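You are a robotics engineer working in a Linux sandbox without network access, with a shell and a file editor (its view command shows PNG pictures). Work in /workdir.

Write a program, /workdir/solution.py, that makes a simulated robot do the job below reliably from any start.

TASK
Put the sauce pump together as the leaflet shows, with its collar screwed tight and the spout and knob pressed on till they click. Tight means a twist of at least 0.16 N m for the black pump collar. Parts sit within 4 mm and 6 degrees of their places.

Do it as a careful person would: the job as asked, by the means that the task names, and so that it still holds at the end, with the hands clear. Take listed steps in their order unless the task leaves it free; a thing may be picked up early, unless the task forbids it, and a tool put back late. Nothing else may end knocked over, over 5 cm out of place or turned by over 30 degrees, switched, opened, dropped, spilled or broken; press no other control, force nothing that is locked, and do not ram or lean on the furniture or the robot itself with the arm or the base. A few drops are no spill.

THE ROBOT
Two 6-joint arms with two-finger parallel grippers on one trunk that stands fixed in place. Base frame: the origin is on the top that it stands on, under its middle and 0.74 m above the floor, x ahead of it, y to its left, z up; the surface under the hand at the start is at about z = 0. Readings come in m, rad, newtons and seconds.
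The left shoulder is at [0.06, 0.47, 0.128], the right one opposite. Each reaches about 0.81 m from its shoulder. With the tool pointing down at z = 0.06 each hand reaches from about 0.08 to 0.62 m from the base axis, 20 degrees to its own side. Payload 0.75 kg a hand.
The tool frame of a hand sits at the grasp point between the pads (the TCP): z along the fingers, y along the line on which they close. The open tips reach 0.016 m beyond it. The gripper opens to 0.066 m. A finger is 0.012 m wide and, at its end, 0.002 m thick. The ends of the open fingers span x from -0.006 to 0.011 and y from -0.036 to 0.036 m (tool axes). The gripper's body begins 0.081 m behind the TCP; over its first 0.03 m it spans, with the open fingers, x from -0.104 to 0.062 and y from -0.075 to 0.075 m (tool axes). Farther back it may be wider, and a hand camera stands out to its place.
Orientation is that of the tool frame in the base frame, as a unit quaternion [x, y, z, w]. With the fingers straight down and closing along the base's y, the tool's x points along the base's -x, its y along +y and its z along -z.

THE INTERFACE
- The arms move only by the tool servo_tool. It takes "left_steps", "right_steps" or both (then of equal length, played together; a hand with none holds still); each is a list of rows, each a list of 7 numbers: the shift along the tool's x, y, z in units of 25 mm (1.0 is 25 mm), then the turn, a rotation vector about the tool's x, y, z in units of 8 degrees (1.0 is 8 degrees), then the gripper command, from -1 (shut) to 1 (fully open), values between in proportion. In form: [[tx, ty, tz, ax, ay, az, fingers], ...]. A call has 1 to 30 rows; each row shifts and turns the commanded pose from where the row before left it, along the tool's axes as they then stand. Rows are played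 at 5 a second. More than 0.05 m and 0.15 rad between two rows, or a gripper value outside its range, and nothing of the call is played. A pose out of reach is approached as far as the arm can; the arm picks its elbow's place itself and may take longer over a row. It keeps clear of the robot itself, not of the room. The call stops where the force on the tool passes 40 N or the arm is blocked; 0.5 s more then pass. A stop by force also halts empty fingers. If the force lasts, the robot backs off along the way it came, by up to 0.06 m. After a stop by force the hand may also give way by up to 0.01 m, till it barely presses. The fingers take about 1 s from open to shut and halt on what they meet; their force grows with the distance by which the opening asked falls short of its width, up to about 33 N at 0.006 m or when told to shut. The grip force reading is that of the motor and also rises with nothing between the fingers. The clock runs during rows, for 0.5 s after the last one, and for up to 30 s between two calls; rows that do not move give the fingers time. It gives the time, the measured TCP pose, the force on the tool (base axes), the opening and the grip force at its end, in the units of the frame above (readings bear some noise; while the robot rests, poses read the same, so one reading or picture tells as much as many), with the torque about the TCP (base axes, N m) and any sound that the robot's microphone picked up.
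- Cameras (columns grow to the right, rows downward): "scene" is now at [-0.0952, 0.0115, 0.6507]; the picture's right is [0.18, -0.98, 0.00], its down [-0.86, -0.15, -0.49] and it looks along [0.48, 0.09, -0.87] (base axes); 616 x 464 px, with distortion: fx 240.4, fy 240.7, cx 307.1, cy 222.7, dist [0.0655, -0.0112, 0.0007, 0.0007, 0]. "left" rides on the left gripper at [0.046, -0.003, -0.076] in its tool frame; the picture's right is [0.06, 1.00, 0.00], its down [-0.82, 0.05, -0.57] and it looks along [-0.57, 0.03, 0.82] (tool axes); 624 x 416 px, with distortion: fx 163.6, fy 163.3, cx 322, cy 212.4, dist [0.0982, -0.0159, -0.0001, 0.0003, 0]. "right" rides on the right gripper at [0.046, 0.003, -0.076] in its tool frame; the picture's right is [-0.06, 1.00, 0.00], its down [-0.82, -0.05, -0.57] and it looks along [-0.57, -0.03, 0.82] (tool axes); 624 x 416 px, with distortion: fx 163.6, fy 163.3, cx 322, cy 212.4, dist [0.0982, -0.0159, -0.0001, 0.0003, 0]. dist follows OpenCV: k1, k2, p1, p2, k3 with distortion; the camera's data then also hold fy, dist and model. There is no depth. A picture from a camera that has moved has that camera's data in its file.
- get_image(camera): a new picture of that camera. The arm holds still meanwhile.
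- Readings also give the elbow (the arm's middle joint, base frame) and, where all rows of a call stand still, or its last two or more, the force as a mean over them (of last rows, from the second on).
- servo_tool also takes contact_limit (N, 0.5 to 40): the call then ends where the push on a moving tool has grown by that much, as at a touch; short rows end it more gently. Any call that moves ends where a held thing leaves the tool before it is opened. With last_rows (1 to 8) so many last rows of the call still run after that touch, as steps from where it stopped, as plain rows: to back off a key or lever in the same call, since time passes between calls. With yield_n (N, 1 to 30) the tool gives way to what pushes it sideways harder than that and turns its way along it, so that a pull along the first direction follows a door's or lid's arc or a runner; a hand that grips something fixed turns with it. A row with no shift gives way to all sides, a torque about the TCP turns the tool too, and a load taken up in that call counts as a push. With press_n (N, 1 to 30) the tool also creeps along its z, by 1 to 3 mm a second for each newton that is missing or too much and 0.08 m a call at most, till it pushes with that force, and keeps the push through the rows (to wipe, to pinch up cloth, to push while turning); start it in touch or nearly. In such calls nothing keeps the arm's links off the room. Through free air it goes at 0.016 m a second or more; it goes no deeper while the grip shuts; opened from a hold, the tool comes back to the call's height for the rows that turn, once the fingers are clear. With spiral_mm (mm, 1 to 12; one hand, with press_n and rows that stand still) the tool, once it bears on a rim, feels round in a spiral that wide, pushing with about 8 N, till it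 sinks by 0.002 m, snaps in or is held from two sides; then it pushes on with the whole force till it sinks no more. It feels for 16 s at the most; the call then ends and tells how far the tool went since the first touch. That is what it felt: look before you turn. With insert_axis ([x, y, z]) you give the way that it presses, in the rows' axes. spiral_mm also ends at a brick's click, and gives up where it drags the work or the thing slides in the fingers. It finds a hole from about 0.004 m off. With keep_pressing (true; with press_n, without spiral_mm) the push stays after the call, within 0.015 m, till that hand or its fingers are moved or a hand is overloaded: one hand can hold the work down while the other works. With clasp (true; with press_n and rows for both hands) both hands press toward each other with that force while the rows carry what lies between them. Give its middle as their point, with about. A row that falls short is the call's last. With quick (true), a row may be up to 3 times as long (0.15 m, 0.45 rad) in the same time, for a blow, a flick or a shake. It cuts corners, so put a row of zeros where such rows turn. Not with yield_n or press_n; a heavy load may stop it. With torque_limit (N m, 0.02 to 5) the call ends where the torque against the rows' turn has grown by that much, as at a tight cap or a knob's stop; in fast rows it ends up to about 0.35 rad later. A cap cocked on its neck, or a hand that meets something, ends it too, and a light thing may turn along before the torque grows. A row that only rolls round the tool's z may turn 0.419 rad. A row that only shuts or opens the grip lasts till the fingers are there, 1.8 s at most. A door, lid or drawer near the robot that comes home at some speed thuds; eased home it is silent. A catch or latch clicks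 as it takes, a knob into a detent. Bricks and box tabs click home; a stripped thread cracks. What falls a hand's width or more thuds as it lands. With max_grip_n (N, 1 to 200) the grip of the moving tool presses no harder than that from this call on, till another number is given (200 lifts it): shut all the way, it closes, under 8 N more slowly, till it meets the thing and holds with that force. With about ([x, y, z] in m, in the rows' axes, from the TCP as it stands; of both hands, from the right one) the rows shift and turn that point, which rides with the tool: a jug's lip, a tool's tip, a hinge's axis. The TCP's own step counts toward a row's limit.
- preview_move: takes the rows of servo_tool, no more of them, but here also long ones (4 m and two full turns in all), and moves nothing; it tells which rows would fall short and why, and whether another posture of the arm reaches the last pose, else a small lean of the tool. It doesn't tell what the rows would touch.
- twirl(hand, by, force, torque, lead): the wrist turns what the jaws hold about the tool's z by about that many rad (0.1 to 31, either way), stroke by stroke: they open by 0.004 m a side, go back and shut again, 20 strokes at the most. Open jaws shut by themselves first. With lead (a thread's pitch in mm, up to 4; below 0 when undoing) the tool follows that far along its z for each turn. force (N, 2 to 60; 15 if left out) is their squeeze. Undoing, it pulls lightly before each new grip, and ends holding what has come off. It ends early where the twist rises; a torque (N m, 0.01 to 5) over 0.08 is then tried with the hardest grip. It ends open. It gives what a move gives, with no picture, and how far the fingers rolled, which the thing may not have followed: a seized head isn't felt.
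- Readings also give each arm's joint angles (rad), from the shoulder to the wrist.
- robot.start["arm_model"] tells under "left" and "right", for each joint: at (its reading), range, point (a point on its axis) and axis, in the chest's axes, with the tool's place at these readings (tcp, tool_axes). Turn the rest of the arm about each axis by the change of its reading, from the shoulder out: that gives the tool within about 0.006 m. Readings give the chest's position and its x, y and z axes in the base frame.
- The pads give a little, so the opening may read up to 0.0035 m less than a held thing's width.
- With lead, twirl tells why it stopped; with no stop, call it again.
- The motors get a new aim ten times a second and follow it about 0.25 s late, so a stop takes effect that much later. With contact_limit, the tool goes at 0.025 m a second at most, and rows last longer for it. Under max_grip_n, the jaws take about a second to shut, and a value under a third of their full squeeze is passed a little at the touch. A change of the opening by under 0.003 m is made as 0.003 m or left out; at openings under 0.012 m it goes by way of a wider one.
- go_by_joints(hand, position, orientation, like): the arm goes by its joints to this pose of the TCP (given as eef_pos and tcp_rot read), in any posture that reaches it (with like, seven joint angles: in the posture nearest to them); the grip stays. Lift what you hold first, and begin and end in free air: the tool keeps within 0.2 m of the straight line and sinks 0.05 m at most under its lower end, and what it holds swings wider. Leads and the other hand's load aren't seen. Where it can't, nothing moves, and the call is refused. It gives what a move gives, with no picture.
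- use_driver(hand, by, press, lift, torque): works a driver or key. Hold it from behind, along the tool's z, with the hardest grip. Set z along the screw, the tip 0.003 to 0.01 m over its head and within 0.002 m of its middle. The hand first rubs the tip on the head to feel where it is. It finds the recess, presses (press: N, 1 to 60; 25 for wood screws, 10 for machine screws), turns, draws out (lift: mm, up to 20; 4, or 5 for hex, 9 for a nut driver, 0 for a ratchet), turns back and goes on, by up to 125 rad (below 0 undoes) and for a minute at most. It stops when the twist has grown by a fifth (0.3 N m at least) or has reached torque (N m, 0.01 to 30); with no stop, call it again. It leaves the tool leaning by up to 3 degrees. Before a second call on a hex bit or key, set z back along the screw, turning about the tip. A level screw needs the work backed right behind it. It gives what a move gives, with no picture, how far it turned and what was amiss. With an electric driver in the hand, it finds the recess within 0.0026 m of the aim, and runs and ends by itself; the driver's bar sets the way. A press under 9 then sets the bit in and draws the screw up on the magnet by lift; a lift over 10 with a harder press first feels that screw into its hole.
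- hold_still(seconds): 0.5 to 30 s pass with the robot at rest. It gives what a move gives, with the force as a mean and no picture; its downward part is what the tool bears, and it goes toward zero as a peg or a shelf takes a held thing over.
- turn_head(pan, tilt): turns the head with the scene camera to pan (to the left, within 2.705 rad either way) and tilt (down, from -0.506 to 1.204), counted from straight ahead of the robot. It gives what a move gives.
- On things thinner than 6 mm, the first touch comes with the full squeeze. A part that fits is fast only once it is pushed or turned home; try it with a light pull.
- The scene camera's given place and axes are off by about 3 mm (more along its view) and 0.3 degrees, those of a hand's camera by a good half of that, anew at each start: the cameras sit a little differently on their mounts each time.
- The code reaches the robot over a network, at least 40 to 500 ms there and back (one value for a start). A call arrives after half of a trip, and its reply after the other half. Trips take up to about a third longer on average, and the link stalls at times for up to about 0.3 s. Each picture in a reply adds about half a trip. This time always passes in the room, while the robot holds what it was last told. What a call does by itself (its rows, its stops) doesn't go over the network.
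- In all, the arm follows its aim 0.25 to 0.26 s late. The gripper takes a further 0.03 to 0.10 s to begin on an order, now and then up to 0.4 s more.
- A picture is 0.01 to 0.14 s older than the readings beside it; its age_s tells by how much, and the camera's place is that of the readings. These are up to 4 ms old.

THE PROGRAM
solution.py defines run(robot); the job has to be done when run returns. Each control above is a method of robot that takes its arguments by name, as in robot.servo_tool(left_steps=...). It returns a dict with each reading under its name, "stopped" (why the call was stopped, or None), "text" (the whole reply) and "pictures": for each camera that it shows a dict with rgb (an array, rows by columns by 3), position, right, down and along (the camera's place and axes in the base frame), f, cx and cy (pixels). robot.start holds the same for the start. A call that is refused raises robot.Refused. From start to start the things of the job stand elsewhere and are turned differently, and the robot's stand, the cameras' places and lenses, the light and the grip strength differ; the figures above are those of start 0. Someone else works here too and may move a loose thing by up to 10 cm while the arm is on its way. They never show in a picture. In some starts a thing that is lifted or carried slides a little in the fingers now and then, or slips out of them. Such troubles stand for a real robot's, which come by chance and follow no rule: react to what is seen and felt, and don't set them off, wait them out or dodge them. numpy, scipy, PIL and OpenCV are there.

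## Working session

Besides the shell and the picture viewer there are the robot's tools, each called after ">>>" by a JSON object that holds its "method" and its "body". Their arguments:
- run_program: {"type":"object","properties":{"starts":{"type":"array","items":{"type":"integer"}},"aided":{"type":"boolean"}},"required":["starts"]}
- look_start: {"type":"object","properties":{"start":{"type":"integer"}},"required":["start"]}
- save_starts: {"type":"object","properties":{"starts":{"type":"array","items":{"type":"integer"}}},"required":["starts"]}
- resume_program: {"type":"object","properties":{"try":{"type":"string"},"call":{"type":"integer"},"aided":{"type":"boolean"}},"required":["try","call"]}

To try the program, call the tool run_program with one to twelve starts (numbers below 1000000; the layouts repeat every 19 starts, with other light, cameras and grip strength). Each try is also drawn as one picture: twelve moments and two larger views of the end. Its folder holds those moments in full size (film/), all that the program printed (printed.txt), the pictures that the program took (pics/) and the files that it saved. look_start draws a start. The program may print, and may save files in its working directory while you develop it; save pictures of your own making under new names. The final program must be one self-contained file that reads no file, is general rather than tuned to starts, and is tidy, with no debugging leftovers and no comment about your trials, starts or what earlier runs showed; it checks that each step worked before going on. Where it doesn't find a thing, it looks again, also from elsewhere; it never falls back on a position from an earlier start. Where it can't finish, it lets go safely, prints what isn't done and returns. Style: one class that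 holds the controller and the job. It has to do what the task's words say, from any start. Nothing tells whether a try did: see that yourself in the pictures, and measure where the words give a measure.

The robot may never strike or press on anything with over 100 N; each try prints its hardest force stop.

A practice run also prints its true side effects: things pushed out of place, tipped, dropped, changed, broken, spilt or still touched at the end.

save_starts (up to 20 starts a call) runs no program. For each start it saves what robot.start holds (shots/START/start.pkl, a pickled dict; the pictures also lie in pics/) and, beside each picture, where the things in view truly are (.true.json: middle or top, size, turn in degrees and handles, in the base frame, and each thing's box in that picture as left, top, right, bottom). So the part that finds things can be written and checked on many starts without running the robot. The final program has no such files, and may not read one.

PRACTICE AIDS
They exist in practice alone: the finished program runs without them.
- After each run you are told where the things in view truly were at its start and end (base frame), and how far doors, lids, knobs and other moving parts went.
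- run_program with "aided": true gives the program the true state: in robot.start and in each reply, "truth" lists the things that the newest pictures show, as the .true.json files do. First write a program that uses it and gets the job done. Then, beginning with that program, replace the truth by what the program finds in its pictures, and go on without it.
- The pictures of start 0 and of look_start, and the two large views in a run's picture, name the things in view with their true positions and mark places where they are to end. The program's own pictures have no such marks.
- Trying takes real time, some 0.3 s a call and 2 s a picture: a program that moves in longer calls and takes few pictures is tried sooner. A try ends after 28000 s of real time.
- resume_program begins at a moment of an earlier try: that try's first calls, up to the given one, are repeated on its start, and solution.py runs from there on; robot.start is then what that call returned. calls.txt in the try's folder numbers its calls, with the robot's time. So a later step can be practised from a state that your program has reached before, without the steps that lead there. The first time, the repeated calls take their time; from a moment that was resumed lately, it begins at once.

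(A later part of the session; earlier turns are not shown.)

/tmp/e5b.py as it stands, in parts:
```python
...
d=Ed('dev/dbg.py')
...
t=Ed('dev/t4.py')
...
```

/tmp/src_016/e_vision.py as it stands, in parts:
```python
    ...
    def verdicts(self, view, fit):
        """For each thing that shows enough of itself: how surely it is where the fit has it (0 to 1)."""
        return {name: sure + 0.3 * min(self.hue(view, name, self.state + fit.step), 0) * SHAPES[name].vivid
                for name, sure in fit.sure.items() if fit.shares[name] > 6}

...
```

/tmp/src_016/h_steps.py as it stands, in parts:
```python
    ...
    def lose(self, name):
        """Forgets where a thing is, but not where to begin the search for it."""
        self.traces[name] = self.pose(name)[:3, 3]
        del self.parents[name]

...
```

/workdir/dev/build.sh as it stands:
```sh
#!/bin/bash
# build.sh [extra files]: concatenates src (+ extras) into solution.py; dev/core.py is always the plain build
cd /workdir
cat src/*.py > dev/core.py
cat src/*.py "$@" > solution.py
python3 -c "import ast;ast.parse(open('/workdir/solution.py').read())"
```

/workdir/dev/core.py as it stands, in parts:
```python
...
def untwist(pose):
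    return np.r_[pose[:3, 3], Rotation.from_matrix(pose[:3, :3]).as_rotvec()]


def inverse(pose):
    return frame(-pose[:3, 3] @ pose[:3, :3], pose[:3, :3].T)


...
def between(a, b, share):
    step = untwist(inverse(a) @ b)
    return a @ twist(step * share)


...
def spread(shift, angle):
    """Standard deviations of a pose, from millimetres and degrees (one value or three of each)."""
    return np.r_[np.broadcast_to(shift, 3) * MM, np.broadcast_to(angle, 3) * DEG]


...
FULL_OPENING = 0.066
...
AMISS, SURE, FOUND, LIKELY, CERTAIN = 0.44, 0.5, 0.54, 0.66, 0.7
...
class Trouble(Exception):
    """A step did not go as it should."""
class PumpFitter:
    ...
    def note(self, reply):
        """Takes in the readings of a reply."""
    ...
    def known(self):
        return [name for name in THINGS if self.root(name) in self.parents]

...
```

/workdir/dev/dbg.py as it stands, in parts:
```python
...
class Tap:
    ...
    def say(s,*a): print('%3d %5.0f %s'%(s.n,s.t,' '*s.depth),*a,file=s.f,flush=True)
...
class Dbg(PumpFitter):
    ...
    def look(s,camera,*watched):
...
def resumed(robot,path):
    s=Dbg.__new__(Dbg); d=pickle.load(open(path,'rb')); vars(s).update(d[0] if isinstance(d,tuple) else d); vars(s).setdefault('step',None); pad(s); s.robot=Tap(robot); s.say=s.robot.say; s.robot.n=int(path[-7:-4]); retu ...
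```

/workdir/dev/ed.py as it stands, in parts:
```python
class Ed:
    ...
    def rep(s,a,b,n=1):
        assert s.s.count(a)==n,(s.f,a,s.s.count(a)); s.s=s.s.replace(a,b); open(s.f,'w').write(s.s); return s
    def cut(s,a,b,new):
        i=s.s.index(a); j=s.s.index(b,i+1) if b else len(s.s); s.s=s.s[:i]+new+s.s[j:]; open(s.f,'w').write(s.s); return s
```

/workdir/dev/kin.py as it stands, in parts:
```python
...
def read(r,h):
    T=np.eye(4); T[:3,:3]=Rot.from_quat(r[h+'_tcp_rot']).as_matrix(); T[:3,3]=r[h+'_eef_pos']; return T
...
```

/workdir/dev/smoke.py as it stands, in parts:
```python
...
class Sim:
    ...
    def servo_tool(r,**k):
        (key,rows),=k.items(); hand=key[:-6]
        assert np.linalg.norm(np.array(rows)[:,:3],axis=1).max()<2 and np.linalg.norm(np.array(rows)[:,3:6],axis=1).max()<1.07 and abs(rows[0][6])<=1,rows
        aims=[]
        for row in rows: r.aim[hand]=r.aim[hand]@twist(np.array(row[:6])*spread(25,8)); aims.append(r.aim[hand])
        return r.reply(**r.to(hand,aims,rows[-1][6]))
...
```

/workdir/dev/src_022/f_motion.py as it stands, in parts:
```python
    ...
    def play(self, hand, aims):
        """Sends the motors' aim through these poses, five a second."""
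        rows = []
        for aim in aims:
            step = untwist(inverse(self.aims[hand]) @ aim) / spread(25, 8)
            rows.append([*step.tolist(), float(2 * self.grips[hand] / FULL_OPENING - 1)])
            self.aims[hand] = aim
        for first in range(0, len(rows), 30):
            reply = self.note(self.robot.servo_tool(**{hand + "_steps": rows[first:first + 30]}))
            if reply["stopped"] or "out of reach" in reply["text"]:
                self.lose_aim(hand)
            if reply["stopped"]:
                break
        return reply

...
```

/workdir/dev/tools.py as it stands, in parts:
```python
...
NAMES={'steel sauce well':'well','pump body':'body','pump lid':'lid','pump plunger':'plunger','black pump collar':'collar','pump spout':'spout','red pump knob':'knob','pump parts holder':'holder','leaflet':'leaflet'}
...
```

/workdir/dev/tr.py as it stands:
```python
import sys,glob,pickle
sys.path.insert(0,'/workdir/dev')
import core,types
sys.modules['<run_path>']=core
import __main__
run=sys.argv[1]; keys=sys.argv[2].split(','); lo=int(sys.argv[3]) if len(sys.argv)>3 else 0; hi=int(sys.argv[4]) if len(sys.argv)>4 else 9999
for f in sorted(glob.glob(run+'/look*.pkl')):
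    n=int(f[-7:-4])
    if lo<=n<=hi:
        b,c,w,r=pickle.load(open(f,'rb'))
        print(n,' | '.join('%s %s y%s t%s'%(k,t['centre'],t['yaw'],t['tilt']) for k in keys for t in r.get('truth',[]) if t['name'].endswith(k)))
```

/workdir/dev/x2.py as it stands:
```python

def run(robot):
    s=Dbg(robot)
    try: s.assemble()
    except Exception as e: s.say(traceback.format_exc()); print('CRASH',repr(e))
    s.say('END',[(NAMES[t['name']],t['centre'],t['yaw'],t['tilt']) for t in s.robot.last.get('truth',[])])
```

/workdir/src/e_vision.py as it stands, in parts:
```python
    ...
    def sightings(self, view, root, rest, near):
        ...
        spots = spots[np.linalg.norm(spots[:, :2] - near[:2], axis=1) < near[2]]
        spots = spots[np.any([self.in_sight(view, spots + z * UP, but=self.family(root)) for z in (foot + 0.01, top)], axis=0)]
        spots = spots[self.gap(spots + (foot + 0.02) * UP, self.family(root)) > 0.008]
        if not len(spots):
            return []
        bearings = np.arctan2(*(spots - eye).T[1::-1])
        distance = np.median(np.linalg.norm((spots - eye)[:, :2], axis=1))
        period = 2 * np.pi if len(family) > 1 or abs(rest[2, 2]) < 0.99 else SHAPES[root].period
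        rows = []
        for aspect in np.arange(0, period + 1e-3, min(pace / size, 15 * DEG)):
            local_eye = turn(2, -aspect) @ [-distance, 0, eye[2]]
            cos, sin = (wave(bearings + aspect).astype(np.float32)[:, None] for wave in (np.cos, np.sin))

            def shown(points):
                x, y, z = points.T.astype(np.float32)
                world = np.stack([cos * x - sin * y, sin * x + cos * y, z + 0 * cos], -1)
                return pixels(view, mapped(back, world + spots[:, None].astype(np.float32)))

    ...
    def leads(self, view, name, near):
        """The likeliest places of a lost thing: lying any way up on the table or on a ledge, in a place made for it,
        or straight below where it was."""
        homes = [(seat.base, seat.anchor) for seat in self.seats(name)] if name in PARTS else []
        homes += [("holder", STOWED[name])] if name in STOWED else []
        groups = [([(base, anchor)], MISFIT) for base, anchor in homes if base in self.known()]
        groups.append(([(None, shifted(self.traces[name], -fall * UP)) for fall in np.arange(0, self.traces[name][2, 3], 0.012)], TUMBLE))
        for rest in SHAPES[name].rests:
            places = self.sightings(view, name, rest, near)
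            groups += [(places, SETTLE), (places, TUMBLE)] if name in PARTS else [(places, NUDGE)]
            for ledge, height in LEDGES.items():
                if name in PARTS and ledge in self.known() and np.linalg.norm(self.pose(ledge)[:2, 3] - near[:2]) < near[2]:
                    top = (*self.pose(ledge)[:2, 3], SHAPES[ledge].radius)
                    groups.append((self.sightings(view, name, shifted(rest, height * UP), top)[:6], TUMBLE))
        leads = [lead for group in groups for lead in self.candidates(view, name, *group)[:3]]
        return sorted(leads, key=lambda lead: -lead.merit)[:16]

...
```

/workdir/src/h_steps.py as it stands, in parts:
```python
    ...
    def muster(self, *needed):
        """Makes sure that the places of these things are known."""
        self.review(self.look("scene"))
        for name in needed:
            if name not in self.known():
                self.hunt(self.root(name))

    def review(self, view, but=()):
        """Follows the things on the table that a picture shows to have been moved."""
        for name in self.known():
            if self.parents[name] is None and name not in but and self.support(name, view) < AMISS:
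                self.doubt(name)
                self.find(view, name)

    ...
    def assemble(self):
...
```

```bash
cd /workdir && ls runs | tail -3 && wc -l src/*.py | tail -1 && awk '$1>=220' runs/026_start2/log.txt | cut -c1-200 | head -60
```

```text
026_start1
026_start2
027_start2
 1794 total
220   521      glide left z 62.1 err [1.5 0.  2.7] 0.6 F [ 1.1 -0.7  3.8] w 60.5 T -0.14
221   521     look left holder:0.86 collar:0.86 spout:0.62 knob:0.76 | err collar(8.8 -51.4 0.0 0.0 0.0)
222   524     glide left z 40.7 err [0.7 1.1 0.1] 0.1 F [-4.2 11.   1. ] w 60.5 T 0.00
223   524     look left holder:0.87 collar:0.86 spout:0.76 knob:0.80 | err collar(8.9 -51.4 0.0 0.0 0.0)
224   527     glide left z 24.9 err [-0.1 -0.9 -0.1] 0.6 F [-5.2 12.6  0.7] w 60.5 T 0.09
225   529     glide left z 20.3 err [-1.5 -0.7 -0.2] 0.4 F [-3.3 11.   1.3] w 60.5 T 0.06
226   529     look left holder:0.86 collar:0.85 knob:0.62 | err collar(8.9 -51.4 0.0 0.0 0.0)
227   533    squeeze left 0 -> 40.6 33.6
227   533    raise_hand left 0.03
228   535     push  left z 51.3 err [-0.8 -0.5  0.5] 0.5 F [ 0.4 -3.2 -5.6] w 40.6 T 0.06
229   535    look left holder:0.86 collar:0.83 spout:0.74 knob:0.68 | err collar(9.0 -51.1 -0.2 0.0 -0.4)
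229   535       in hand collar grip pt [3.3 0.2 8.4] axis [-0.704  0.002 -0.711] world [213.0 -198.9 30.8 y-29 l0.6]
229   535   deliver collar .
229   535    plan collar .
229   535    = plan {base=None anchor=[240.0 240.0 20.3 y75 l90.0] cost=0.6229 hand=left} 0.1s
229   535    lower collar {base=None anchor=[240.0 240.0 20.3 y75 l90.0] cost=0.6229 hand=left}
229   535     park right
229   535     travel left [260.3 239.9 47.8 y2 l134.7]
229   535     !! travel Refused('row 29 steps farther than a row can; nothing moved')
229   535    !! lower Refused('row 29 steps farther than a row can; nothing moved')
229   535   !! deliver Refused('row 29 steps farther than a row can; nothing moved')
229   535   back_off
229   535   fit collar
230   535    look scene well:0.44 holder:0.86 leaflet:0.87 body:0.80 lid:0.53 plunger:0.84 collar:0.86 spout:0.81 knob:0.88 | err 
230   535    goals collar
230   535     plan collar .
230   535     = plan {base=body cost=0.702 hand=left} 0.0s
230   535    = goals . 0.0s
230   535    deliver collar .
230   535     plan collar .
230   535     = plan {base=body cost=0.702 hand=left} 0.0s
230   535     lower collar {base=body cost=0.702 hand=left}
230   535      park right
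230   535      travel left [323.4 60.8 210.2 y-76 l135.2]
230   535      !! travel Refused('row 1 steps farther than a row can; nothing moved')
230   535     !! lower Refused('row 1 steps farther than a row can; nothing moved')
230   535    !! deliver Refused('row 1 steps farther than a row can; nothing moved')
230   535   !! fit Refused('row 1 steps farther than a row can; nothing moved')
230   535   back_off
230   535   fit collar
231   535    look scene well:0.39 holder:0.82 leaflet:0.87 body:0.82 lid:0.51 plunger:0.85 collar:0.86 spout:0.82 knob:0.89 | err 
231   535    goals collar
231   535     plan collar .
231   535     = plan {base=body cost=0.698 hand=left} 0.0s
231   535    = goals . 0.0s
231   535    deliver collar .
231   535     plan collar .
231   535     = plan {base=body cost=0.698 hand=left} 0.0s
231   535     lower collar {base=body cost=0.698 hand=left}
231   535      park right
231   535      travel left [323.2 61.2 210.2 y-77 l135.2]
231   535      !! travel Refused('row 1 steps farther than a row can; nothing moved')
231   535     !! lower Refused('row 1 steps farther than a row can; nothing moved')
231   535    !! deliver Refused('row 1 steps farther than a row can; nothing moved')
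231   535   !! fit Refused('row 1 steps farther than a row can; nothing moved')
231   535   back_off
231   535   fit collar
232   535    look scene well:0.43 holder:0.84 leaflet:0.87 body:0.80 lid:0.49 plunger:0.83 collar:0.84 spout:0.78 knob:0.89 | err 
232   535    goals collar
232   535     plan collar .
```

```bash
cd /workdir && cat > dev/vs.py <<'EOF'
import sys,re,glob,numpy as np,collections
S=collections.defaultdict(list)
for f in sys.argv[1:]:
    done=[];cur=None
    for l in open(f+'/log.txt'):
        m=re.match(r'\s*(\d+)\s+\d+\s+fit (\w+)',l)
        if m: cur=m.group(2)
        if re.search(r'= fit True',l) and cur not in done: done.append(cur)
        m=re.match(r'\s*(\d+)\s+\d+\s+look (\w+) (.*)\|',l)
        if m:
            for k,v in re.findall(r'(\w+):([-\d.]+)',m.group(3)):
                if k in done and k!=cur: S[k,'scene' if m.group(2)=='scene' else 'hand'].append((float(v),f[5:],m.group(1)))
for k in sorted(S):
    v=sorted(S[k]); a=np.array([x[0] for x in v]); print(k,len(a),np.round(np.percentile(a,[0,1,5,25,50]),2),v[:3])
EOF
python3 dev/vs.py runs/022_* runs/026_start1
```

```text
('body', 'hand') 441 [0.58 0.63 0.68 0.77 0.82] [(0.58, '022_start67', '398'), (0.6, '022_start59', '243'), (0.62, '022_start67', '267')]
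('body', 'scene') 147 [0.76 0.78 0.81 0.86 0.88] [(0.76, '022_start60', '124'), (0.78, '022_start60', '137'), (0.79, '022_start60', '353')]
('collar', 'hand') 172 [0.59 0.6  0.67 0.82 0.85] [(0.59, '022_start61', '392'), (0.59, '022_start62', '363'), (0.6, '022_start58', '406')]
('collar', 'scene') 59 [0.58 0.59 0.65 0.87 0.88] [(0.58, '022_start66', '456'), (0.59, '022_start66', '371'), (0.65, '022_start66', '385')]
('lid', 'hand') 547 [0.58 0.63 0.71 0.8  0.83] [(0.58, '026_start1', '565'), (0.6, '026_start1', '568'), (0.61, '022_start63', '204')]
('lid', 'scene') 160 [0.83 0.84 0.85 0.87 0.88] [(0.83, '022_start66', '136'), (0.83, '022_start66', '178'), (0.84, '022_start66', '221')]
('plunger', 'hand') 334 [0.51 0.57 0.69 0.77 0.81] [(0.51, '022_start63', '417'), (0.54, '022_start59', '402'), (0.56, '022_start59', '410')]
('plunger', 'scene') 80 [0.76 0.78 0.81 0.85 0.86] [(0.76, '022_start60', '538'), (0.78, '022_start58', '372'), (0.8, '022_start58', '184')]
('spout', 'hand') 76 [0.63 0.63 0.73 0.79 0.83] [(0.63, '022_start61', '436'), (0.63, '022_start68', '449'), (0.7, '022_start63', '441')]
('spout', 'scene') 21 [0.79 0.79 0.8  0.84 0.85] [(0.79, '022_start58', '404'), (0.8, '022_start60', '538'), (0.82, '022_start60', '524')]
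```

```bash
cd /workdir && cat > /tmp/e.py <<'EOF'
exec(open('dev/ed.py').read())
Ed('src/f_motion.py').cut('''        rows = []
        for aim in aims:''','''            if reply["stopped"] or "out of reach"''','''        poses = [self.aims[hand]]
        for aim in aims:
            step = (untwist(inverse(poses[-1]) @ aim) / spread(48, 8.4)).reshape(2, 3)
            count = int(np.linalg.norm(step, axis=1).max()) + 1
            poses += [between(poses[-1], aim, (row + 1) / count) for row in range(count)]
        rows = [[*(untwist(inverse(a) @ b) / spread(25, 8)).tolist(), float(2 * self.grips[hand] / FULL_OPENING - 1)]
                for a, b in zip(poses, poses[1:])]
        for first in range(0, len(rows), 30):
            reply = self.robot.servo_tool(**{hand + "_steps": rows[first:first + 30]})
            self.aims[hand] = poses[min(first + 30, len(rows))]
            self.note(reply)
''')
Ed('src/h_steps.py').rep('''        """Makes sure that the places of these things are known."""
        self.review(self.look("scene"))
''','''        """Makes sure that the places of these things are known, and that what is still loose on the pump has stayed."""
        view = self.look("scene")
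        for name in ("lid", "plunger"):
            if name in self.done and "tightening" not in self.done and view.verdicts.get(name, 1) < LIKELY:
                self.lose(name)
                raise Trouble(f"the {name} has left its place")
        self.review(view)
''')
Ed('src/e_vision.py').rep('''or straight below where it was."""''','''or straight below or just above where it was."""''').rep('np.arange(0, self.traces[name][2, 3], 0.012)','np.arange(-0.024, self.traces[name][2, 3], 0.012)')
EOF
cat dev/ed.py; python3 /tmp/e.py; sed -n 1,25p src/f_motion.py
cat > dev/x3.py <<'EOF'

def run(robot):
    s=resumed(robot,'/workdir/runs/026_start2/state215.pkl'); s.done.add('plunger'); s.__dict__.pop('todo',None)
    try: s.assemble()
    except Exception as e: s.say(traceback.format_exc()); print('CRASH',repr(e))
    s.say('END',[(NAMES[t['name']],t['centre'],t['yaw'],t['tilt']) for t in s.robot.last.get('truth',[])])
EOF
dev/build.sh dev/tools.py dev/dbg.py dev/x3.py; ls runs/026_start2/state21*
```

```text
class Ed:
    def __init__(s,f): s.f='/workdir/'+f; s.s=open(s.f).read()
    def rep(s,a,b,n=1):
        assert s.s.count(a)==n,(s.f,a,s.s.count(a)); s.s=s.s.replace(a,b); open(s.f,'w').write(s.s); return s
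    def cut(s,a,b,new):
        i=s.s.index(a); j=s.s.index(b,i+1) if b else len(s.s); s.s=s.s[:i]+new+s.s[j:]; open(s.f,'w').write(s.s); return s
    # ----------------------------------------------------------------------------------- motion

    def play(self, hand, aims):
        """Sends the motors' aim through these poses, five a second."""
        poses = [self.aims[hand]]
        for aim in aims:
            step = (untwist(inverse(poses[-1]) @ aim) / spread(48, 8.4)).reshape(2, 3)
            count = int(np.linalg.norm(step, axis=1).max()) + 1
            poses += [between(poses[-1], aim, (row + 1) / count) for row in range(count)]
        rows = [[*(untwist(inverse(a) @ b) / spread(25, 8)).tolist(), float(2 * self.grips[hand] / FULL_OPENING - 1)]
                for a, b in zip(poses, poses[1:])]
        for first in range(0, len(rows), 30):
            reply = self.robot.servo_tool(**{hand + "_steps": rows[first:first + 30]})
            self.aims[hand] = poses[min(first + 30, len(rows))]
            self.note(reply)
            if reply["stopped"] or "out of reach" in reply["text"]:
                self.lose_aim(hand)
            if reply["stopped"]:
                break
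        return reply

    def aim_for(self, hand, joints, force=None):
        """The aim that holds the joints at these angles against sag and friction, pressing down with a force (N).
        The friction turns round wherever a joint's way does."""
        wish = joints + self.trims[hand]
runs/026_start2/state211.pkl
runs/026_start2/state216.pkl
runs/026_start2/state217.pkl
runs/026_start2/state218.pkl
```

```bash
cd /workdir && sed -i 's/state215.pkl/look216.pkl/' dev/x3.py && dev/build.sh dev/tools.py dev/dbg.py dev/x3.py
```

```text
(no output)
```

>>> {"method": "resume_program", "body": {"try": "026_start2", "call": 215, "aided": true}}

```text
start 2: the program ran to its end; ended at 1238 s after 339 calls; force stops 0; side effects: none; picture: runs/028_start2/film.png
truly, at the start (base frame, m): steel sauce well middle [0.362, 0.013, 0.048], turned -162.0 degrees; pump body middle [0.381, 0.271, 0.057], turned -13.0 degrees; pump lid middle [0.126, 0.048, 0.012], turned 92.0 degrees; pump plunger middle [0.379, -0.189, 0.078], turned -116.0 degrees; black pump collar middle [0.213, -0.196, 0.01], turned 39.0 degrees; pump spout middle [0.34, -0.268, 0.05], turned -116.0 degrees; red pump knob middle [0.127, -0.121, 0.014], turned 91.0 degrees; pump parts holder middle [0.365, -0.216, 0.026], turned -116.0 degrees; leaflet middle [0.588, -0.015, 0.133], turned -95.0 degrees
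truly, at the end (base frame, m): steel sauce well middle [0.364, 0.014, 0.048], turned -162.0 degrees; pump body middle [0.365, 0.015, 0.069], turned 17.0 degrees; pump lid middle [0.364, 0.015, 0.1], turned 17.0 degrees; pump plunger middle [0.335, 0.006, 0.098], turned -158.0 degrees; black pump collar middle [0.335, 0.006, 0.122], turned 36.0 degrees; pump spout middle [0.43, 0.034, 0.128], turned 17.0 degrees; red pump knob middle [0.335, 0.006, 0.172], turned 120.0 degrees; pump parts holder middle [0.365, -0.218, 0.026], turned -116.0 degrees
Setback: the lid has left its place
The pump is assembled.
```

```bash
cd /workdir && head -70 runs/028_start2/log.txt | grep -v 'glide\|push ' | cut -c1-260; python3 dev/tr.py runs/028_start2 lid 215 262 | head -20
```

```text
216     0  assemble
216     0   fit collar
217     0    look scene holder:0.86 leaflet:0.89 lid:0.32 collar:0.90 spout:0.88 knob:0.88 | err 
217     0    lose lid
217     0     doubt lid
217     0   !! fit Trouble('the lid has left its place')
217     0   back_off
217     0    raise_hand right 0.06
218   503   fit lid
219   503    look scene well:0.67 leaflet:0.90 collar:0.90 knob:0.88 | err 
219   503    hunt lid
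219   503     park left
219   503     park right
219   503      travel right [260.0 -500.0 330.0 y0 l180.0]
221   510     look scene well:0.71 holder:0.88 leaflet:0.89 body:0.61 plunger:0.86 collar:0.89 spout:0.87 knob:0.88 | err 
221   510     ranked . lid .
221   510     = ranked {merit=0.6877 pose=[373.8 7.6 105.9 y12 l18.6] shown=.} {merit=0.6694 pose=[365.0 2.8 89.0 y9 l8.0] shown=.} {merit=0.6237 pose=[310.5 -5.8 94.4 y-171 l10.8] shown=.} 0.3s
221   510     vantage . .
221   510     = vantage . 0.1s
221   510     park left
221   510     travel right [332.8 -94.7 201.8 y0 l180.0]
223   521     look right well:0.68 holder:0.86 leaflet:0.66 body:0.44 plunger:0.80 knob:0.85 | err 
223   521     ranked . lid {merit=0.6877 pose=[373.8 7.6 105.9 y12 l18.6] shown=.} {merit=0.6694 pose=[365.0 2.8 89.0 y9 l8.0] shown=.} {merit=0.6237 pose=[310.5 -5.8 94.4 y-171 l10.8] shown=.}
223   521     = ranked {merit=0.7866 pose=[369.3 7.4 111.3 y12 l15.4] shown=.} {merit=0.6655 pose=[359.7 1.1 93.0 y7 l11.3] shown=.} {merit=0.6236 pose=[368.2 5.9 103.3 y12 l10.8] shown=.} 1.5s
223   521     vantage . .
223   521     = vantage . 0.1s
223   521     park right
223   521      travel right [260.0 -500.0 330.0 y0 l180.0]
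224   531     travel left [329.2 102.3 209.4 y0 l180.0]
226   536     look left well:0.71 holder:0.82 leaflet:0.72 body:0.55 plunger:0.83 spout:0.77 | err 
226   536     ranked . lid {merit=0.7866 pose=[369.3 7.4 111.3 y12 l15.4] shown=.} {merit=0.6655 pose=[359.7 1.1 93.0 y7 l11.3] shown=.} {merit=0.6236 pose=[368.2 5.9 103.3 y12 l10.8] shown=.}
226   536     = ranked {merit=0.7881 pose=[369.1 6.6 112.3 y12 l15.0] shown=.} {merit=0.6756 pose=[363.9 16.5 -0.4 y19 l9.1] shown=.} {merit=0.6297 pose=[368.3 7.6 102.5 y14 l9.4] shown=.} 2.4s
226   536    goals lid
226   536     plan lid .
226   536     = plan {cost=0.7261 hand=left grasp=h-90 t15 z19.5} 1.6s
226   536    = goals . 1.6s
226   536    plan lid .
226   536    = plan {cost=0.7261 hand=left grasp=h-90 t15 z19.5} 1.5s
226   536    pick lid {cost=0.7261 hand=left grasp=h-90 t15 z19.5}
226   536     approach left lid [-31.0 0.7 29.7 y-90 l165.0]
226   536      park right
226   536      travel left [315.6 11.9 184.0 y8 l158.3]
228   547      look left well:0.82 holder:0.87 leaflet:0.84 body:0.80 lid:0.79 plunger:0.71 spout:0.79 knob:0.86 | err lid(0.5 -0.8 -0.3 -0.3 -0.1)
230   550      look left well:0.70 holder:0.87 leaflet:0.77 body:0.83 lid:0.82 plunger:0.75 spout:0.77 knob:0.82 | err lid(0.4 -0.8 -0.5 -0.3 -0.1)
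233   555      look left well:0.67 holder:0.86 leaflet:0.73 body:0.79 lid:0.77 plunger:0.78 spout:0.76 knob:0.81 | err lid(0.3 -0.8 -0.5 -0.2 -0.1)
234   559     squeeze left 0 -> 43.4 33.1
234   559     raise_hand left 0.03
236   561     look left well:0.70 holder:0.86 leaflet:0.85 lid:0.75 plunger:0.73 spout:0.75 knob:0.84 | err lid(0.3 -0.8 -1.4 0.7 -0.0)
236   561        in hand lid grip pt [ 1.9 -0.1  9.1] axis [-0.25  -0.004 -0.968] world [370.2 6.9 141.0 y12 l15.0]
236   561    deliver lid .
236   561     plan lid .
236   561     = plan {base=body cost=0.1375 hand=left} 0.0s
236   561     lower lid {base=body cost=0.1375 hand=left}
236   561      park right
236   561      travel left [336.1 1.6 175.4 y-70 l165.4]
238   565      look left well:0.79 holder:0.86 leaflet:0.77 lid:0.79 plunger:0.82 collar:0.81 spout:0.70 knob:0.84 | err body(0.2 -0.5 -0.1 -1.0 0.5) lid(0.1 0.1 -1.1 0.1 0.2)
238   565         on well body [2.1 -2.2 11.9 y0 l0.5]
238   565         in hand lid grip pt [1.9 0.  9. ] axis [-0.249 -0.002 -0.968] world [367.2 11.3 146.9 y18 l0.2]
239   565      look scene well:0.90 holder:0.88 leaflet:0.90 body:0.82 lid:0.86 collar:0.89 spout:0.86 knob:0.89 | err lid(-0.8 0.1 -1.0 0.0 0.2)
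217 lid [0.365, 0.009, 0.124] y12.0 t15
219 lid [0.365, 0.009, 0.124] y12.0 t15
221 lid [0.365, 0.009, 0.124] y12.0 t15
223 lid [0.365, 0.009, 0.124] y12.0 t15
226 lid [0.365, 0.009, 0.124] y12.0 t15
228 lid [0.365, 0.009, 0.124] y12.0 t15
230 lid [0.365, 0.009, 0.124] y12.0 t15
233 lid [0.365, 0.009, 0.124] y12.0 t15
236 lid [0.366, 0.009, 0.154] y11.0 t15
238 lid [0.366, 0.013, 0.16] y18.0 t0
239 lid [0.367, 0.013, 0.16] y18.0 t0
243 lid [0.365, 0.011, 0.147] y18.0 t1
250 lid [0.365, 0.013, 0.138] y17.0 t1
257 lid [0.366, 0.011, 0.117] y17.0 t1
```

```bash
cd /workdir && cat > solution.py <<'EOF'
def run(robot):
    def rep(r): print([(t['name'],t['centre'],t['yaw'],t['tilt']) for t in r.get('truth',[]) if t['name'].endswith(('lid','plunger','body'))],r.get('heard'),r['time_s'])
    rep(robot.start); rep(robot.hold_still(seconds=0.5))
EOF
```

```text
(no output)
```

>>> {"method": "resume_program", "body": {"try": "026_start2", "call": 212, "aided": true}}

```text
start 2: the program ran to its end; ended at 494 s after 1 calls; force stops 0; side effects: sp plunger is still touched; picture: runs/029_start2/film.png
truly, at the start (base frame, m): steel sauce well middle [0.362, 0.013, 0.048], turned -162.0 degrees; pump body middle [0.381, 0.271, 0.057], turned -13.0 degrees; pump lid middle [0.126, 0.048, 0.012], turned 92.0 degrees; pump plunger middle [0.379, -0.189, 0.078], turned -116.0 degrees; black pump collar middle [0.213, -0.196, 0.01], turned 39.0 degrees; pump spout middle [0.34, -0.268, 0.05], turned -116.0 degrees; red pump knob middle [0.127, -0.121, 0.014], turned 91.0 degrees; pump parts holder middle [0.365, -0.216, 0.026], turned -116.0 degrees; leaflet middle [0.588, -0.015, 0.133], turned -95.0 degrees
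truly, at the end (base frame, m): steel sauce well middle [0.363, 0.014, 0.048], turned -162.0 degrees; pump body middle [0.365, 0.013, 0.069], turned 18.0 degrees; pump lid middle [0.365, 0.008, 0.125], turned 11.0 degrees; pump plunger middle [0.336, 0.003, 0.099], turned -158.0 degrees; black pump collar middle [0.213, -0.196, 0.01], turned 39.0 degrees; pump spout middle [0.34, -0.268, 0.05], turned -116.0 degrees; red pump knob middle [0.125, -0.121, 0.014], turned 91.0 degrees; pump parts holder middle [0.365, -0.216, 0.026], turned -116.0 degrees; leaflet middle [0.588, -0.015, 0.133], turned -95.0 degrees
[('pump body', [0.365, 0.013, 0.069], 18.0, 0), ('pump lid', [0.365, 0.008, 0.125], 11.0, 15), ('pump plunger', [0.336, 0.002, 0.099], -158.0, 2)] None 492.8
[('pump body', [0.365, 0.013, 0.069], 18.0, 0), ('pump lid', [0.365, 0.008, 0.125], 11.0, 15), ('pump plunger', [0.336, 0.003, 0.099], -158.0, 2)] None 494.2
```

>>> {"method": "resume_program", "body": {"try": "026_start2", "call": 213, "aided": true}}

```text
start 2: the program ran to its end; ended at 498 s after 1 calls; force stops 0; side effects: none; picture: runs/030_start2/film.png
truly, at the start (base frame, m): steel sauce well middle [0.362, 0.013, 0.048], turned -162.0 degrees; pump body middle [0.381, 0.271, 0.057], turned -13.0 degrees; pump lid middle [0.126, 0.048, 0.012], turned 92.0 degrees; pump plunger middle [0.379, -0.189, 0.078], turned -116.0 degrees; black pump collar middle [0.213, -0.196, 0.01], turned 39.0 degrees; pump spout middle [0.34, -0.268, 0.05], turned -116.0 degrees; red pump knob middle [0.127, -0.121, 0.014], turned 91.0 degrees; pump parts holder middle [0.365, -0.216, 0.026], turned -116.0 degrees; leaflet middle [0.588, -0.015, 0.133], turned -95.0 degrees
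truly, at the end (base frame, m): steel sauce well middle [0.363, 0.014, 0.048], turned -162.0 degrees; pump body middle [0.365, 0.013, 0.069], turned 19.0 degrees; pump lid middle [0.365, 0.009, 0.124], turned 12.0 degrees; pump plunger middle [0.335, 0.003, 0.098], turned -158.0 degrees; black pump collar middle [0.213, -0.196, 0.01], turned 39.0 degrees; pump spout middle [0.34, -0.268, 0.05], turned -116.0 degrees; red pump knob middle [0.125, -0.121, 0.014], turned 91.0 degrees; pump parts holder middle [0.365, -0.216, 0.026], turned -116.0 degrees; leaflet middle [0.588, -0.015, 0.133], turned -95.0 degrees
[('pump body', [0.365, 0.013, 0.069], 19.0, 0), ('pump lid', [0.365, 0.009, 0.124], 12.0, 15), ('pump plunger', [0.335, 0.003, 0.098], -158.0, 1)] None 495.9
[('pump body', [0.365, 0.013, 0.069], 19.0, 0), ('pump lid', [0.365, 0.009, 0.124], 12.0, 15), ('pump plunger', [0.335, 0.003, 0.098], -158.0, 1)] None 497.4
```

```bash
cd /workdir && dev/build.sh dev/tools.py dev/dbg.py dev/x2.py && cp -r src dev/src_031
```

```text
(no output)
```

>>> {"method": "run_program", "body": {"starts": [64,65,71,72,73,74], "aided": true}}

```text
start 64: the program ran to its end; ended at 962 s after 449 calls; force stops 0; side effects: none; picture: runs/031_start64/film.png
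truly, at the start (base frame, m): steel sauce well middle [0.385, -0.052, 0.048], turned -90.0 degrees; pump body middle [0.372, 0.228, 0.057], turned 61.0 degrees; pump lid middle [0.199, 0.21, 0.012], turned 129.0 degrees; pump plunger middle [0.424, -0.227, 0.078], turned -68.0 degrees; black pump collar middle [0.208, -0.185, 0.01], turned 14.0 degrees; pump spout middle [0.456, -0.308, 0.05], turned -68.0 degrees; red pump knob middle [0.249, -0.103, 0.014], turned -169.0 degrees; pump parts holder middle [0.435, -0.255, 0.026], turned -68.0 degrees; leaflet middle [0.605, 0.025, 0.133], turned -90.0 degrees
truly, at the end (base frame, m): steel sauce well middle [0.385, -0.052, 0.048], turned -90.0 degrees; pump body middle [0.386, -0.053, 0.069], turned -91.0 degrees; pump lid middle [0.385, -0.053, 0.1], turned -91.0 degrees; pump plunger middle [0.387, -0.021, 0.098], turned -50.0 degrees; black pump collar middle [0.387, -0.022, 0.122], turned 14.0 degrees; pump spout middle [0.384, -0.121, 0.128], turned -92.0 degrees; red pump knob middle [0.387, -0.021, 0.172], turned -152.0 degrees; pump parts holder middle [0.434, -0.255, 0.026], turned -69.0 degrees
The pump is assembled.

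start 65: the program ran to its end; ended at 530 s after 118 calls; force stops 1, the hardest at 40 N; side effects: none; picture: runs/031_start65/film.png
truly, at the start (base frame, m): steel sauce well middle [0.214, -0.018, 0.048], turned 41.0 degrees; pump body middle [0.413, 0.071, 0.057], turned -82.0 degrees; pump lid middle [0.176, 0.15, 0.012], turned -6.0 degrees; pump plunger middle [0.426, -0.099, 0.078], turned -107.0 degrees; black pump collar middle [0.405, -0.364, 0.01], turned 154.0 degrees; pump spout middle [0.4, -0.182, 0.05], turned -107.0 degrees; red pump knob middle [0.15, -0.249, 0.014], turned -78.0 degrees; pump parts holder middle [0.417, -0.127, 0.026], turned -107.0 degrees; leaflet middle [0.603, -0.061, 0.133], turned -86.0 degrees
truly, at the end (base frame, m): steel sauce well middle [0.194, -0.02, 0.048], turned 34.0 degrees; pump body middle [0.178, -0.018, 0.078], turned -147.0 degrees; pump lid middle [0.176, 0.15, 0.012], turned -6.0 degrees; pump plunger middle [0.426, -0.099, 0.078], turned -107.0 degrees; black pump collar middle [0.405, -0.364, 0.01], turned 154.0 degrees; pump spout middle [0.4, -0.182, 0.05], turned -107.0 degrees; red pump knob middle [0.15, -0.249, 0.014], turned -78.0 degrees
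Setback: the body has slipped out of the fingers
Setback: a pose is out of the left arm's reach
Setback: the fingers missed the body
Setback: the fingers missed the body
Setback: the right arm was held up on its way
Setback: the left arm was held up on its way
Setback: a pose is out of the left arm's reach
Setback: the right arm was held up on its way
Setback: neither hand can take the body to its place
Setback: neither hand can take the body to its place
Setback: neither hand can take the body to its place
Not done: body, lid, plunger, collar, tightening, spout, knob

start 71: the program ran to its end; ended at 834 s after 459 calls; force stops 0; side effects: none; picture: runs/031_start71/film.png
truly, at the start (base frame, m): steel sauce well middle [0.217, -0.046, 0.048], turned -67.0 degrees; pump body middle [0.381, 0.079, 0.057], turned 50.0 degrees; pump lid middle [0.224, 0.238, 0.012], turned -89.0 degrees; pump plunger middle [0.443, -0.056, 0.078], turned -72.0 degrees; black pump collar middle [0.356, -0.248, 0.01], turned 152.0 degrees; pump spout middle [0.47, -0.139, 0.05], turned -72.0 degrees; red pump knob middle [0.131, -0.21, 0.014], turned -167.0 degrees; pump parts holder middle [0.452, -0.085, 0.026], turned -72.0 degrees; leaflet middle [0.65, 0.068, 0.133], turned -95.0 degrees; red scrap tray middle [0.415, 1.03, 0.016], turned -90.0 degrees
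truly, at the end (base frame, m): steel sauce well middle [0.217, -0.046, 0.048], turned -67.0 degrees; pump body middle [0.217, -0.045, 0.069], turned -68.0 degrees; pump lid middle [0.218, -0.045, 0.1], turned -68.0 degrees; pump plunger middle [0.205, -0.016, 0.098], turned -50.0 degrees; black pump collar middle [0.205, -0.016, 0.122], turned 35.0 degrees; pump spout middle [0.243, -0.108, 0.128], turned -67.0 degrees; red pump knob middle [0.205, -0.016, 0.172], turned -154.0 degrees
Setback: the plunger has slid in the fingers
The pump is assembled.

start 72: the program ran to its end; ended at 914 s after 472 calls; force stops 0; side effects: none; picture: runs/031_start72/film.png
truly, at the start (base frame, m): steel sauce well middle [0.343, 0.003, 0.048], turned -6.0 degrees; pump body middle [0.429, 0.286, 0.057], turned -41.0 degrees; pump lid middle [0.18, 0.168, 0.012], turned -165.0 degrees; pump plunger middle [0.296, -0.253, 0.078], turned -79.0 degrees; black pump collar middle [0.256, -0.126, 0.01], turned 159.0 degrees; pump spout middle [0.313, -0.339, 0.05], turned -79.0 degrees; red pump knob middle [0.325, -0.145, 0.014], turned -10.0 degrees; pump parts holder middle [0.302, -0.283, 0.026], turned -79.0 degrees; leaflet middle [0.602, -0.019, 0.133], turned -103.0 degrees
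truly, at the end (base frame, m): steel sauce well middle [0.343, 0.002, 0.048], turned -6.0 degrees; pump body middle [0.344, 0.002, 0.069], turned -6.0 degrees; pump lid middle [0.343, 0.002, 0.1], turned -7.0 degrees; pump plunger middle [0.313, 0.006, 0.098], turned -66.0 degrees; black pump collar middle [0.313, 0.006, 0.122], turned -157.0 degrees; pump spout middle [0.412, -0.006, 0.128], turned -7.0 degrees; red pump knob middle [0.313, 0.006, 0.172], turned -23.0 degrees; pump parts holder middle [0.301, -0.284, 0.026], turned -79.0 degrees
The pump is assembled.

start 73: the program ran to its end; ended at 833 s after 441 calls; force stops 0; side effects: none; picture: runs/031_start73/film.png
truly, at the start (base frame, m): steel sauce well middle [0.266, -0.025, 0.048], turned -45.0 degrees; pump body middle [0.386, 0.163, 0.057], turned -35.0 degrees; pump lid middle [0.152, 0.198, 0.012], turned -81.0 degrees; pump plunger middle [0.361, -0.298, 0.078], turned -80.0 degrees; black pump collar middle [0.26, -0.184, 0.01], turned -35.0 degrees; pump spout middle [0.376, -0.384, 0.05], turned -80.0 degrees; red pump knob middle [0.348, -0.198, 0.014], turned -116.0 degrees; pump parts holder middle [0.366, -0.327, 0.026], turned -80.0 degrees; leaflet middle [0.575, -0.175, 0.133], turned -88.0 degrees
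truly, at the end (base frame, m): steel sauce well middle [0.266, -0.025, 0.048], turned -46.0 degrees; pump body middle [0.266, -0.025, 0.069], turned -47.0 degrees; pump lid middle [0.265, -0.025, 0.1], turned -46.0 degrees; pump plunger middle [0.245, -0.002, 0.098], turned -31.0 degrees; black pump collar middle [0.245, -0.002, 0.122], turned 8.0 degrees; pump spout middle [0.313, -0.074, 0.128], turned -46.0 degrees; red pump knob middle [0.245, -0.002, 0.172], turned -178.0 degrees; pump parts holder middle [0.366, -0.328, 0.026], turned -80.0 degrees
Setback: the knob is not where it was expected
The pump is assembled.

start 74: the program ran to its end; ended at 948 s after 498 calls; force stops 0; side effects: none; picture: runs/031_start74/film.png
truly, at the start (base frame, m): steel sauce well middle [0.312, 0.019, 0.048], turned 129.0 degrees; pump body middle [0.432, 0.195, 0.057], turned 94.0 degrees; pump lid middle [0.236, 0.253, 0.012], turned -110.0 degrees; pump plunger middle [0.46, -0.119, 0.078], turned -82.0 degrees; black pump collar middle [0.306, -0.254, 0.01], turned 140.0 degrees; pump spout middle [0.472, -0.205, 0.05], turned -82.0 degrees; red pump knob middle [0.174, -0.007, 0.014], turned -28.0 degrees; pump parts holder middle [0.464, -0.148, 0.026], turned -82.0 degrees; leaflet middle [0.644, -0.066, 0.133], turned -97.0 degrees
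truly, at the end (base frame, m): steel sauce well middle [0.312, 0.019, 0.048], turned 129.0 degrees; pump body middle [0.313, 0.018, 0.069], turned -52.0 degrees; pump lid middle [0.312, 0.018, 0.1], turned -51.0 degrees; pump plunger middle [0.293, 0.043, 0.098], turned -48.0 degrees; black pump collar middle [0.294, 0.043, 0.122], turned 174.0 degrees; pump spout middle [0.357, -0.034, 0.128], turned -49.0 degrees; red pump knob middle [0.293, 0.043, 0.172], turned -42.0 degrees
Setback: the lid is not where it was expected
Setback: the lid has slid in the fingers
The pump is assembled.
```

```bash
cd /workdir && awk '$1>=24' runs/031_start65/log.txt | cut -c1-230 | head -150
```

```text
 24    78       glide left z 160.7 err [-3.3 -2.6  1. ] 0.4 F [-9.9  9.9 -2.4] w 51.0 T 0.04
 25    78      look left well:0.87 holder:0.88 leaflet:0.86 body:0.82 lid:0.84 plunger:0.86 spout:0.84 | err body(0.5 0.6 0.0 -0.3 0.0)
 26    82      glide left z 134.0 err [-0.4  0.1  1. ] 0.4 F [ 11.9 -12.    2.5] w 51.0 T 0.01
 27    82      look left well:0.86 holder:0.88 leaflet:0.82 body:0.83 lid:0.82 plunger:0.83 spout:0.82 | err body(0.5 0.6 0.0 -0.5 0.0)
 28    84      glide left z 112.5 err [1.4 0.8 1.2] 0.2 F [10.1 -9.4  1.5] w 51.0 T -0.02
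 29    86      glide left z 104.6 err [-0.3  0.8 -0.7] 0.2 F [ 1.5 -0.5  1.5] w 51.0 T 0.01
 30    86      look left well:0.88 holder:0.88 leaflet:0.85 body:0.83 lid:0.84 plunger:0.82 spout:0.85 | err body(0.4 0.6 0.0 -0.5 0.0)
 31    89     squeeze left 0 -> 29.6 32.4
 31    89     raise_hand left 0.03
 32    91      push  left z 133.0 err [ 0.5  0.4 -0.9] 0.6 F [-2.9  2.6 -8.6] w 28.1 T -0.01
 33    91     look left well:0.87 holder:0.88 leaflet:0.87 body:0.85 lid:0.77 plunger:0.81 spout:0.81 | err body(1.1 1.1 0.4 -0.3 -0.1)
 33    91        in hand body grip pt [ 6.9 -0.1 32.7] axis [-0.118  0.002 -0.993] world [411.8 73.4 4.4 y-83 l0.9]
 33    91    deliver body .
 33    91     plan body .
 33    91     = plan {base=well cost=0.6818 hand=left} 0.0s
 33    91     lower body {base=well cost=0.6818 hand=left}
 33    91      park right
 33    91      travel left [192.3 -40.9 245.3 y-45 l173.2]
 34    98       >> servo_tool stopped in row 17 (left hand): the held thing left the tool; the commanded pose is now the measured one stopped in row 17 (left hand): the held thing left the tool; the commanded pose is now the measu
 34    98       lose body
 34    98        doubt body
 34    98      !! travel Trouble('the body has slipped out of the fingers')
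 34    98     !! lower Trouble('the body has slipped out of the fingers')
 34    98    !! deliver Trouble('the body has slipped out of the fingers')
 34    98   !! fit Trouble('the body has slipped out of the fingers')
 34    98   back_off
 34    98    let_go left
 35   100     bear 0 [208.6 0.1 305.5 y-76 l166.8] F [-2.2  5.9 -5.2] T [-0.15  0.01  0.01] w 0.0 [('body', [0.245, 0.02, 0.118], 44), ('plunger', [0.426, -0.099, 0.078], 0)]
 36   103     squeeze left 0.021 -> 20.9 0.1
 36   103    !! let_go Trouble("a pose is out of the left arm's reach")
 36   103   !! back_off Trouble("a pose is out of the left arm's reach")
 36   103   fit body
 37   103    look scene well:0.91 holder:0.88 leaflet:0.90 lid:0.88 plunger:0.90 collar:0.90 spout:0.87 knob:0.90 | err 
 37   103    hunt body
 37   103     park left
 37   103      travel left [260.0 500.0 330.0 y0 l180.0]
 37   103       regain_aim left
 39   110       glide left z 329.5 err [-0.   0.1 -0.6] 0.1 F [ 5.3 -0.4  3.8] w 20.9 T -0.00
 39   110     park right
 40   110     look scene well:0.91 holder:0.88 leaflet:0.90 lid:0.88 plunger:0.89 collar:0.90 spout:0.87 knob:0.90 | err 
 40   110     ranked . body .
 40   110     = ranked {merit=0.7372 pose=[254.5 11.9 18.2 y123 l87.7] shown=.} {merit=0.6376 pose=[196.2 -25.8 0.6 y-119 l5.6] shown=.} {merit=0.6347 pose=[214.0 26.1 -0.1 y-140 l13.2] shown=.} 0.3s
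 40   110     vantage . .
 40   110     = vantage . 0.1s
 40   110     park left
 40   110     travel right [245.4 -125.1 168.1 y105 l168.5]
 41   127      glide right z 167.5 err [ 4.8 -2.7 -0.5] 0.5 F [-1.8 -6.6 -1.6] w 66.1 T -0.03
 42   127     look right well:0.84 holder:0.87 leaflet:0.88 lid:0.76 plunger:0.85 spout:0.84 knob:0.85 | err 
 42   127     ranked . body {merit=0.7372 pose=[254.5 11.9 18.2 y123 l87.7] shown=.} {merit=0.6376 pose=[196.2 -25.8 0.6 y-119 l5.6] shown=.} {merit=0.6347 pose=[214.0 26.1 -0.1 y-140 l13.2] shown=.}
 42   127     = ranked {merit=0.6979 pose=[258.1 12.0 15.8 y123 l91.7] shown=.} {merit=0.665 pose=[262.8 16.8 18.0 y136 l80.0] shown=.} {merit=0.6474 pose=[257.1 21.2 17.2 y-57 l94.1] shown=.} 1.8s
 42   127     vantage . .
 42   127     = vantage . 0.1s
 42   127     park right
 42   127      travel right [260.0 -500.0 330.0 y0 l180.0]
 43   144       glide right z 330.3 err [0.5 4.1 0.2] 0.5 F [ 4.7 -0.6  3.4] w 66.1 T -0.01
 43   144     travel left [275.0 68.3 162.2 y-120 l168.5]
 44   150      glide left z 162.9 err [ 0.6 -0.3  0.6] 0.2 F [-4.1  9.1 -1.7] w 20.9 T -0.02
 45   150     look left well:0.79 holder:0.84 leaflet:0.85 lid:0.79 plunger:0.77 knob:0.88 | err 
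 45   150     ranked . body {merit=0.6979 pose=[258.1 12.0 15.8 y123 l91.7] shown=.} {merit=0.665 pose=[262.8 16.8 18.0 y136 l80.0] shown=.} {merit=0.6474 pose=[257.1 21.2 17.2 y-57 l94.1] shown=.}
 45   150     = ranked {merit=0.7097 pose=[256.6 11.3 17.5 y127 l91.6] shown=.} {merit=0.6114 pose=[263.1 17.2 17.3 y135 l80.4] shown=.} {merit=0.5914 pose=[257.0 19.6 18.9 y-59 l97.4] shown=.} 2.8s
 45   150    goals body
 45   150     later_cost [0.0 0.0 12.0 y0 l0.0]
 45   150      plan lid .
 45   150      = plan {cost=0.04674 hand=left grasp=h-90 t15 z19.5} 0.3s
 45   150      plan plunger .
 45   150      = plan {cost=0.00641 hand=right grasp=h150 t23 z122.0} 0.4s
 45   150      plan collar .
 45   150      = plan {cost=0.0248 hand=right grasp=h60 t15 z12.0} 0.6s
 45   150      plan spout .
 45   150      = plan {cost=0.1731 hand=right grasp=h15 t15 z15.0} 0.4s
 45   150      plan knob .
 45   150      = plan {cost=0.1364 hand=right grasp=h180 t23 z21.0} 0.5s
 45   150     = later_cost 0.3874 2.1s
 45   150     later_cost [0.0 0.0 12.0 y180 l0.0]
 45   150      plan lid .
 45   150      = plan {cost=0.2338 hand=left grasp=h75 t15 z19.5} 0.4s
 45   150      plan plunger .
 45   150      = plan {cost=0.006205 hand=right grasp=h150 t23 z122.0} 0.3s
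 45   150      plan collar .
 45   150      = plan {cost=0.02466 hand=right grasp=h60 t15 z12.0} 0.5s
 45   150      plan spout .
 45   150      = plan {cost=0.05199 hand=right grasp=h180 t15 z15.0} 0.3s
 45   150      plan knob .
 45   150      = plan {cost=0.1362 hand=right grasp=h180 t23 z21.0} 0.7s
 45   150     = later_cost 0.6493 2.3s
 45   150     plan body .
 45   150     = plan {cost=inf} 0.8s
 45   150     stopovers body [0.0 0.0 0.0 y0 l0.0]
 45   150     = stopovers . 0.7s
 45   150     plan body .
 45   150     = plan {cost=inf} 1.5s
 45   150     stopovers body [0.0 0.0 18.4 y0 l92.0]
 45   150     = stopovers . 0.7s
 45   150     plan body .
 45   150     = plan {cost=inf} 1.7s
 45   150     stopovers body [0.0 0.0 18.5 y0 l92.0]
 45   150     = stopovers . 0.6s
 45   150    = goals . 36.3s
 45   150    plan body .
 45   150    = plan {cost=6.028 hand=right grasp=h-90 t-90 z95.0} 3.1s
 45   150    pick body {cost=6.028 hand=right grasp=h-90 t-90 z95.0}
 45   150     approach right body [-31.0 -10.0 93.0 y-90 l90.0]
 45   150      park left
 45   150       travel left [260.0 500.0 330.0 y0 l180.0]
 46   186        glide left z 329.5 err [-0.  -0.8 -0.5] 0.4 F [ 5.3 -1.   3.6] w 20.9 T 0.04
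 46   186      travel right [201.7 -72.3 79.2 y109 l178.0]
 47   191       glide right z 79.1 err [ 6.6 -2.4 -0.1] 0.9 F [1.1 2.4 3.3] w 51.0 T 0.04
 48   191      look right well:0.82 leaflet:0.73 body:0.77 | err body(-14.1 -32.0 -100.5 -147.3 47.9)
 49   194      glide right z 52.5 err [ 1.1 -1.6  0.1] 0.5 F [-2.4 -7.1  0. ] w 51.0 T -0.04
 50   194      look right well:0.77 leaflet:0.71 body:0.78 | err body(-14.0 -31.8 -100.6 -147.1 47.9)
 51   196      glide right z 30.4 err [0.  1.5 0. ] 0.7 F [-0.4  2.4  3. ] w 51.0 T 0.00
 52   198      glide right z 27.9 err [-0.6  0.5  3.6] 0.2 F [ 0.2 -0.7  9.4] w 50.8 T 0.09
 53   198      look right well:0.86 body:0.69 | err body(-14.0 -31.8 -100.5 -147.2 48.0)
 54   200      glide right z 27.9 err [-0.2  1.   3.5] 0.7 F [-0.1 -1.7 15.6] w 50.5 T 0.10
 55   200      look right well:0.86 body:0.63 | err body(-14.0 -31.8 -100.5 -147.2 48.0)
 56   202      glide right z 28.1 err [-0.4  1.1  3.7] 0.9 F [-1.2 -4.8 22.5] w 50.2 T 0.15
 57   202      look right well:0.86 body:0.64 | err body(-13.9 -31.7 -100.6 -147.2 47.9)
 58   210     squeeze right 0 -> 33.6 32.9
 58   210    !! pick Trouble('the fingers missed the body')
 58   210   !! fit Trouble('the fingers missed the body')
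 58   210   back_off
 58   210    let_go right
 59   211     bear 0 [212.9 -67.7 28.0 y39 l177.7] F [ 0.6 -2.6 21.3] T [-0.42  0.56  0.13] w 33.1 [('body', [0.232, 0.011, 0.116], 44), ('plunger', [0.426, -0.099, 0.078], 0)]
 60   215     squeeze right 0.0541 -> 54.2 0.0
 61   217     push  right z 72.5 err [  1.6  -1.5 -10.8] 1.8 F [ 0.4  0.  -5.3] w 54.2 T 0.03
 61   217    raise_hand right 0.06
 62   220     push  right z 121.4 err [  1.   -0.7 -11.1] 1.9 F [-0.6 -0.2 -4.4] w 54.2 T 0.02
 62   220   fit body
 63   220    look scene well:0.91 leaflet:0.90 body:0.87 lid:0.87 knob:0.90 | err 
 63   220    goals body
 63   220     later_cost [0.0 0.0 12.0 y0 l0.0]
 63   220      plan lid .
 63   220      = plan {cost=0.04604 hand=left grasp=h-90 t15 z19.5} 0.3s
 63   220      plan plunger .
 63   220      = plan {cost=0.006404 hand=right grasp=h150 t23 z122.0} 0.4s
 63   220      plan collar .
 63   220      = plan {cost=0.02448 hand=right grasp=h60 t15 z12.0} 0.6s
 63   220      plan spout .
 63   220      = plan {cost=0.1729 hand=right grasp=h15 t15 z15.0} 0.4s
 63   220      plan knob .
 63   220      = plan {cost=0.1357 hand=right grasp=h180 t23 z21.0} 0.6s
 63   220     = later_cost 0.3856 2.3s
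 63   220     later_cost [0.0 0.0 12.0 y180 l0.0]
 63   220      plan lid .
 63   220      = plan {cost=0.2329 hand=left grasp=h75 t15 z19.5} 0.4s
 63   220      plan plunger .
 63   220      = plan {cost=0.006211 hand=right grasp=h150 t23 z122.0} 0.4s
 63   220      plan collar .
 63   220      = plan {cost=0.02434 hand=right grasp=h60 t15 z12.0} 0.6s
 63   220      plan spout .
```

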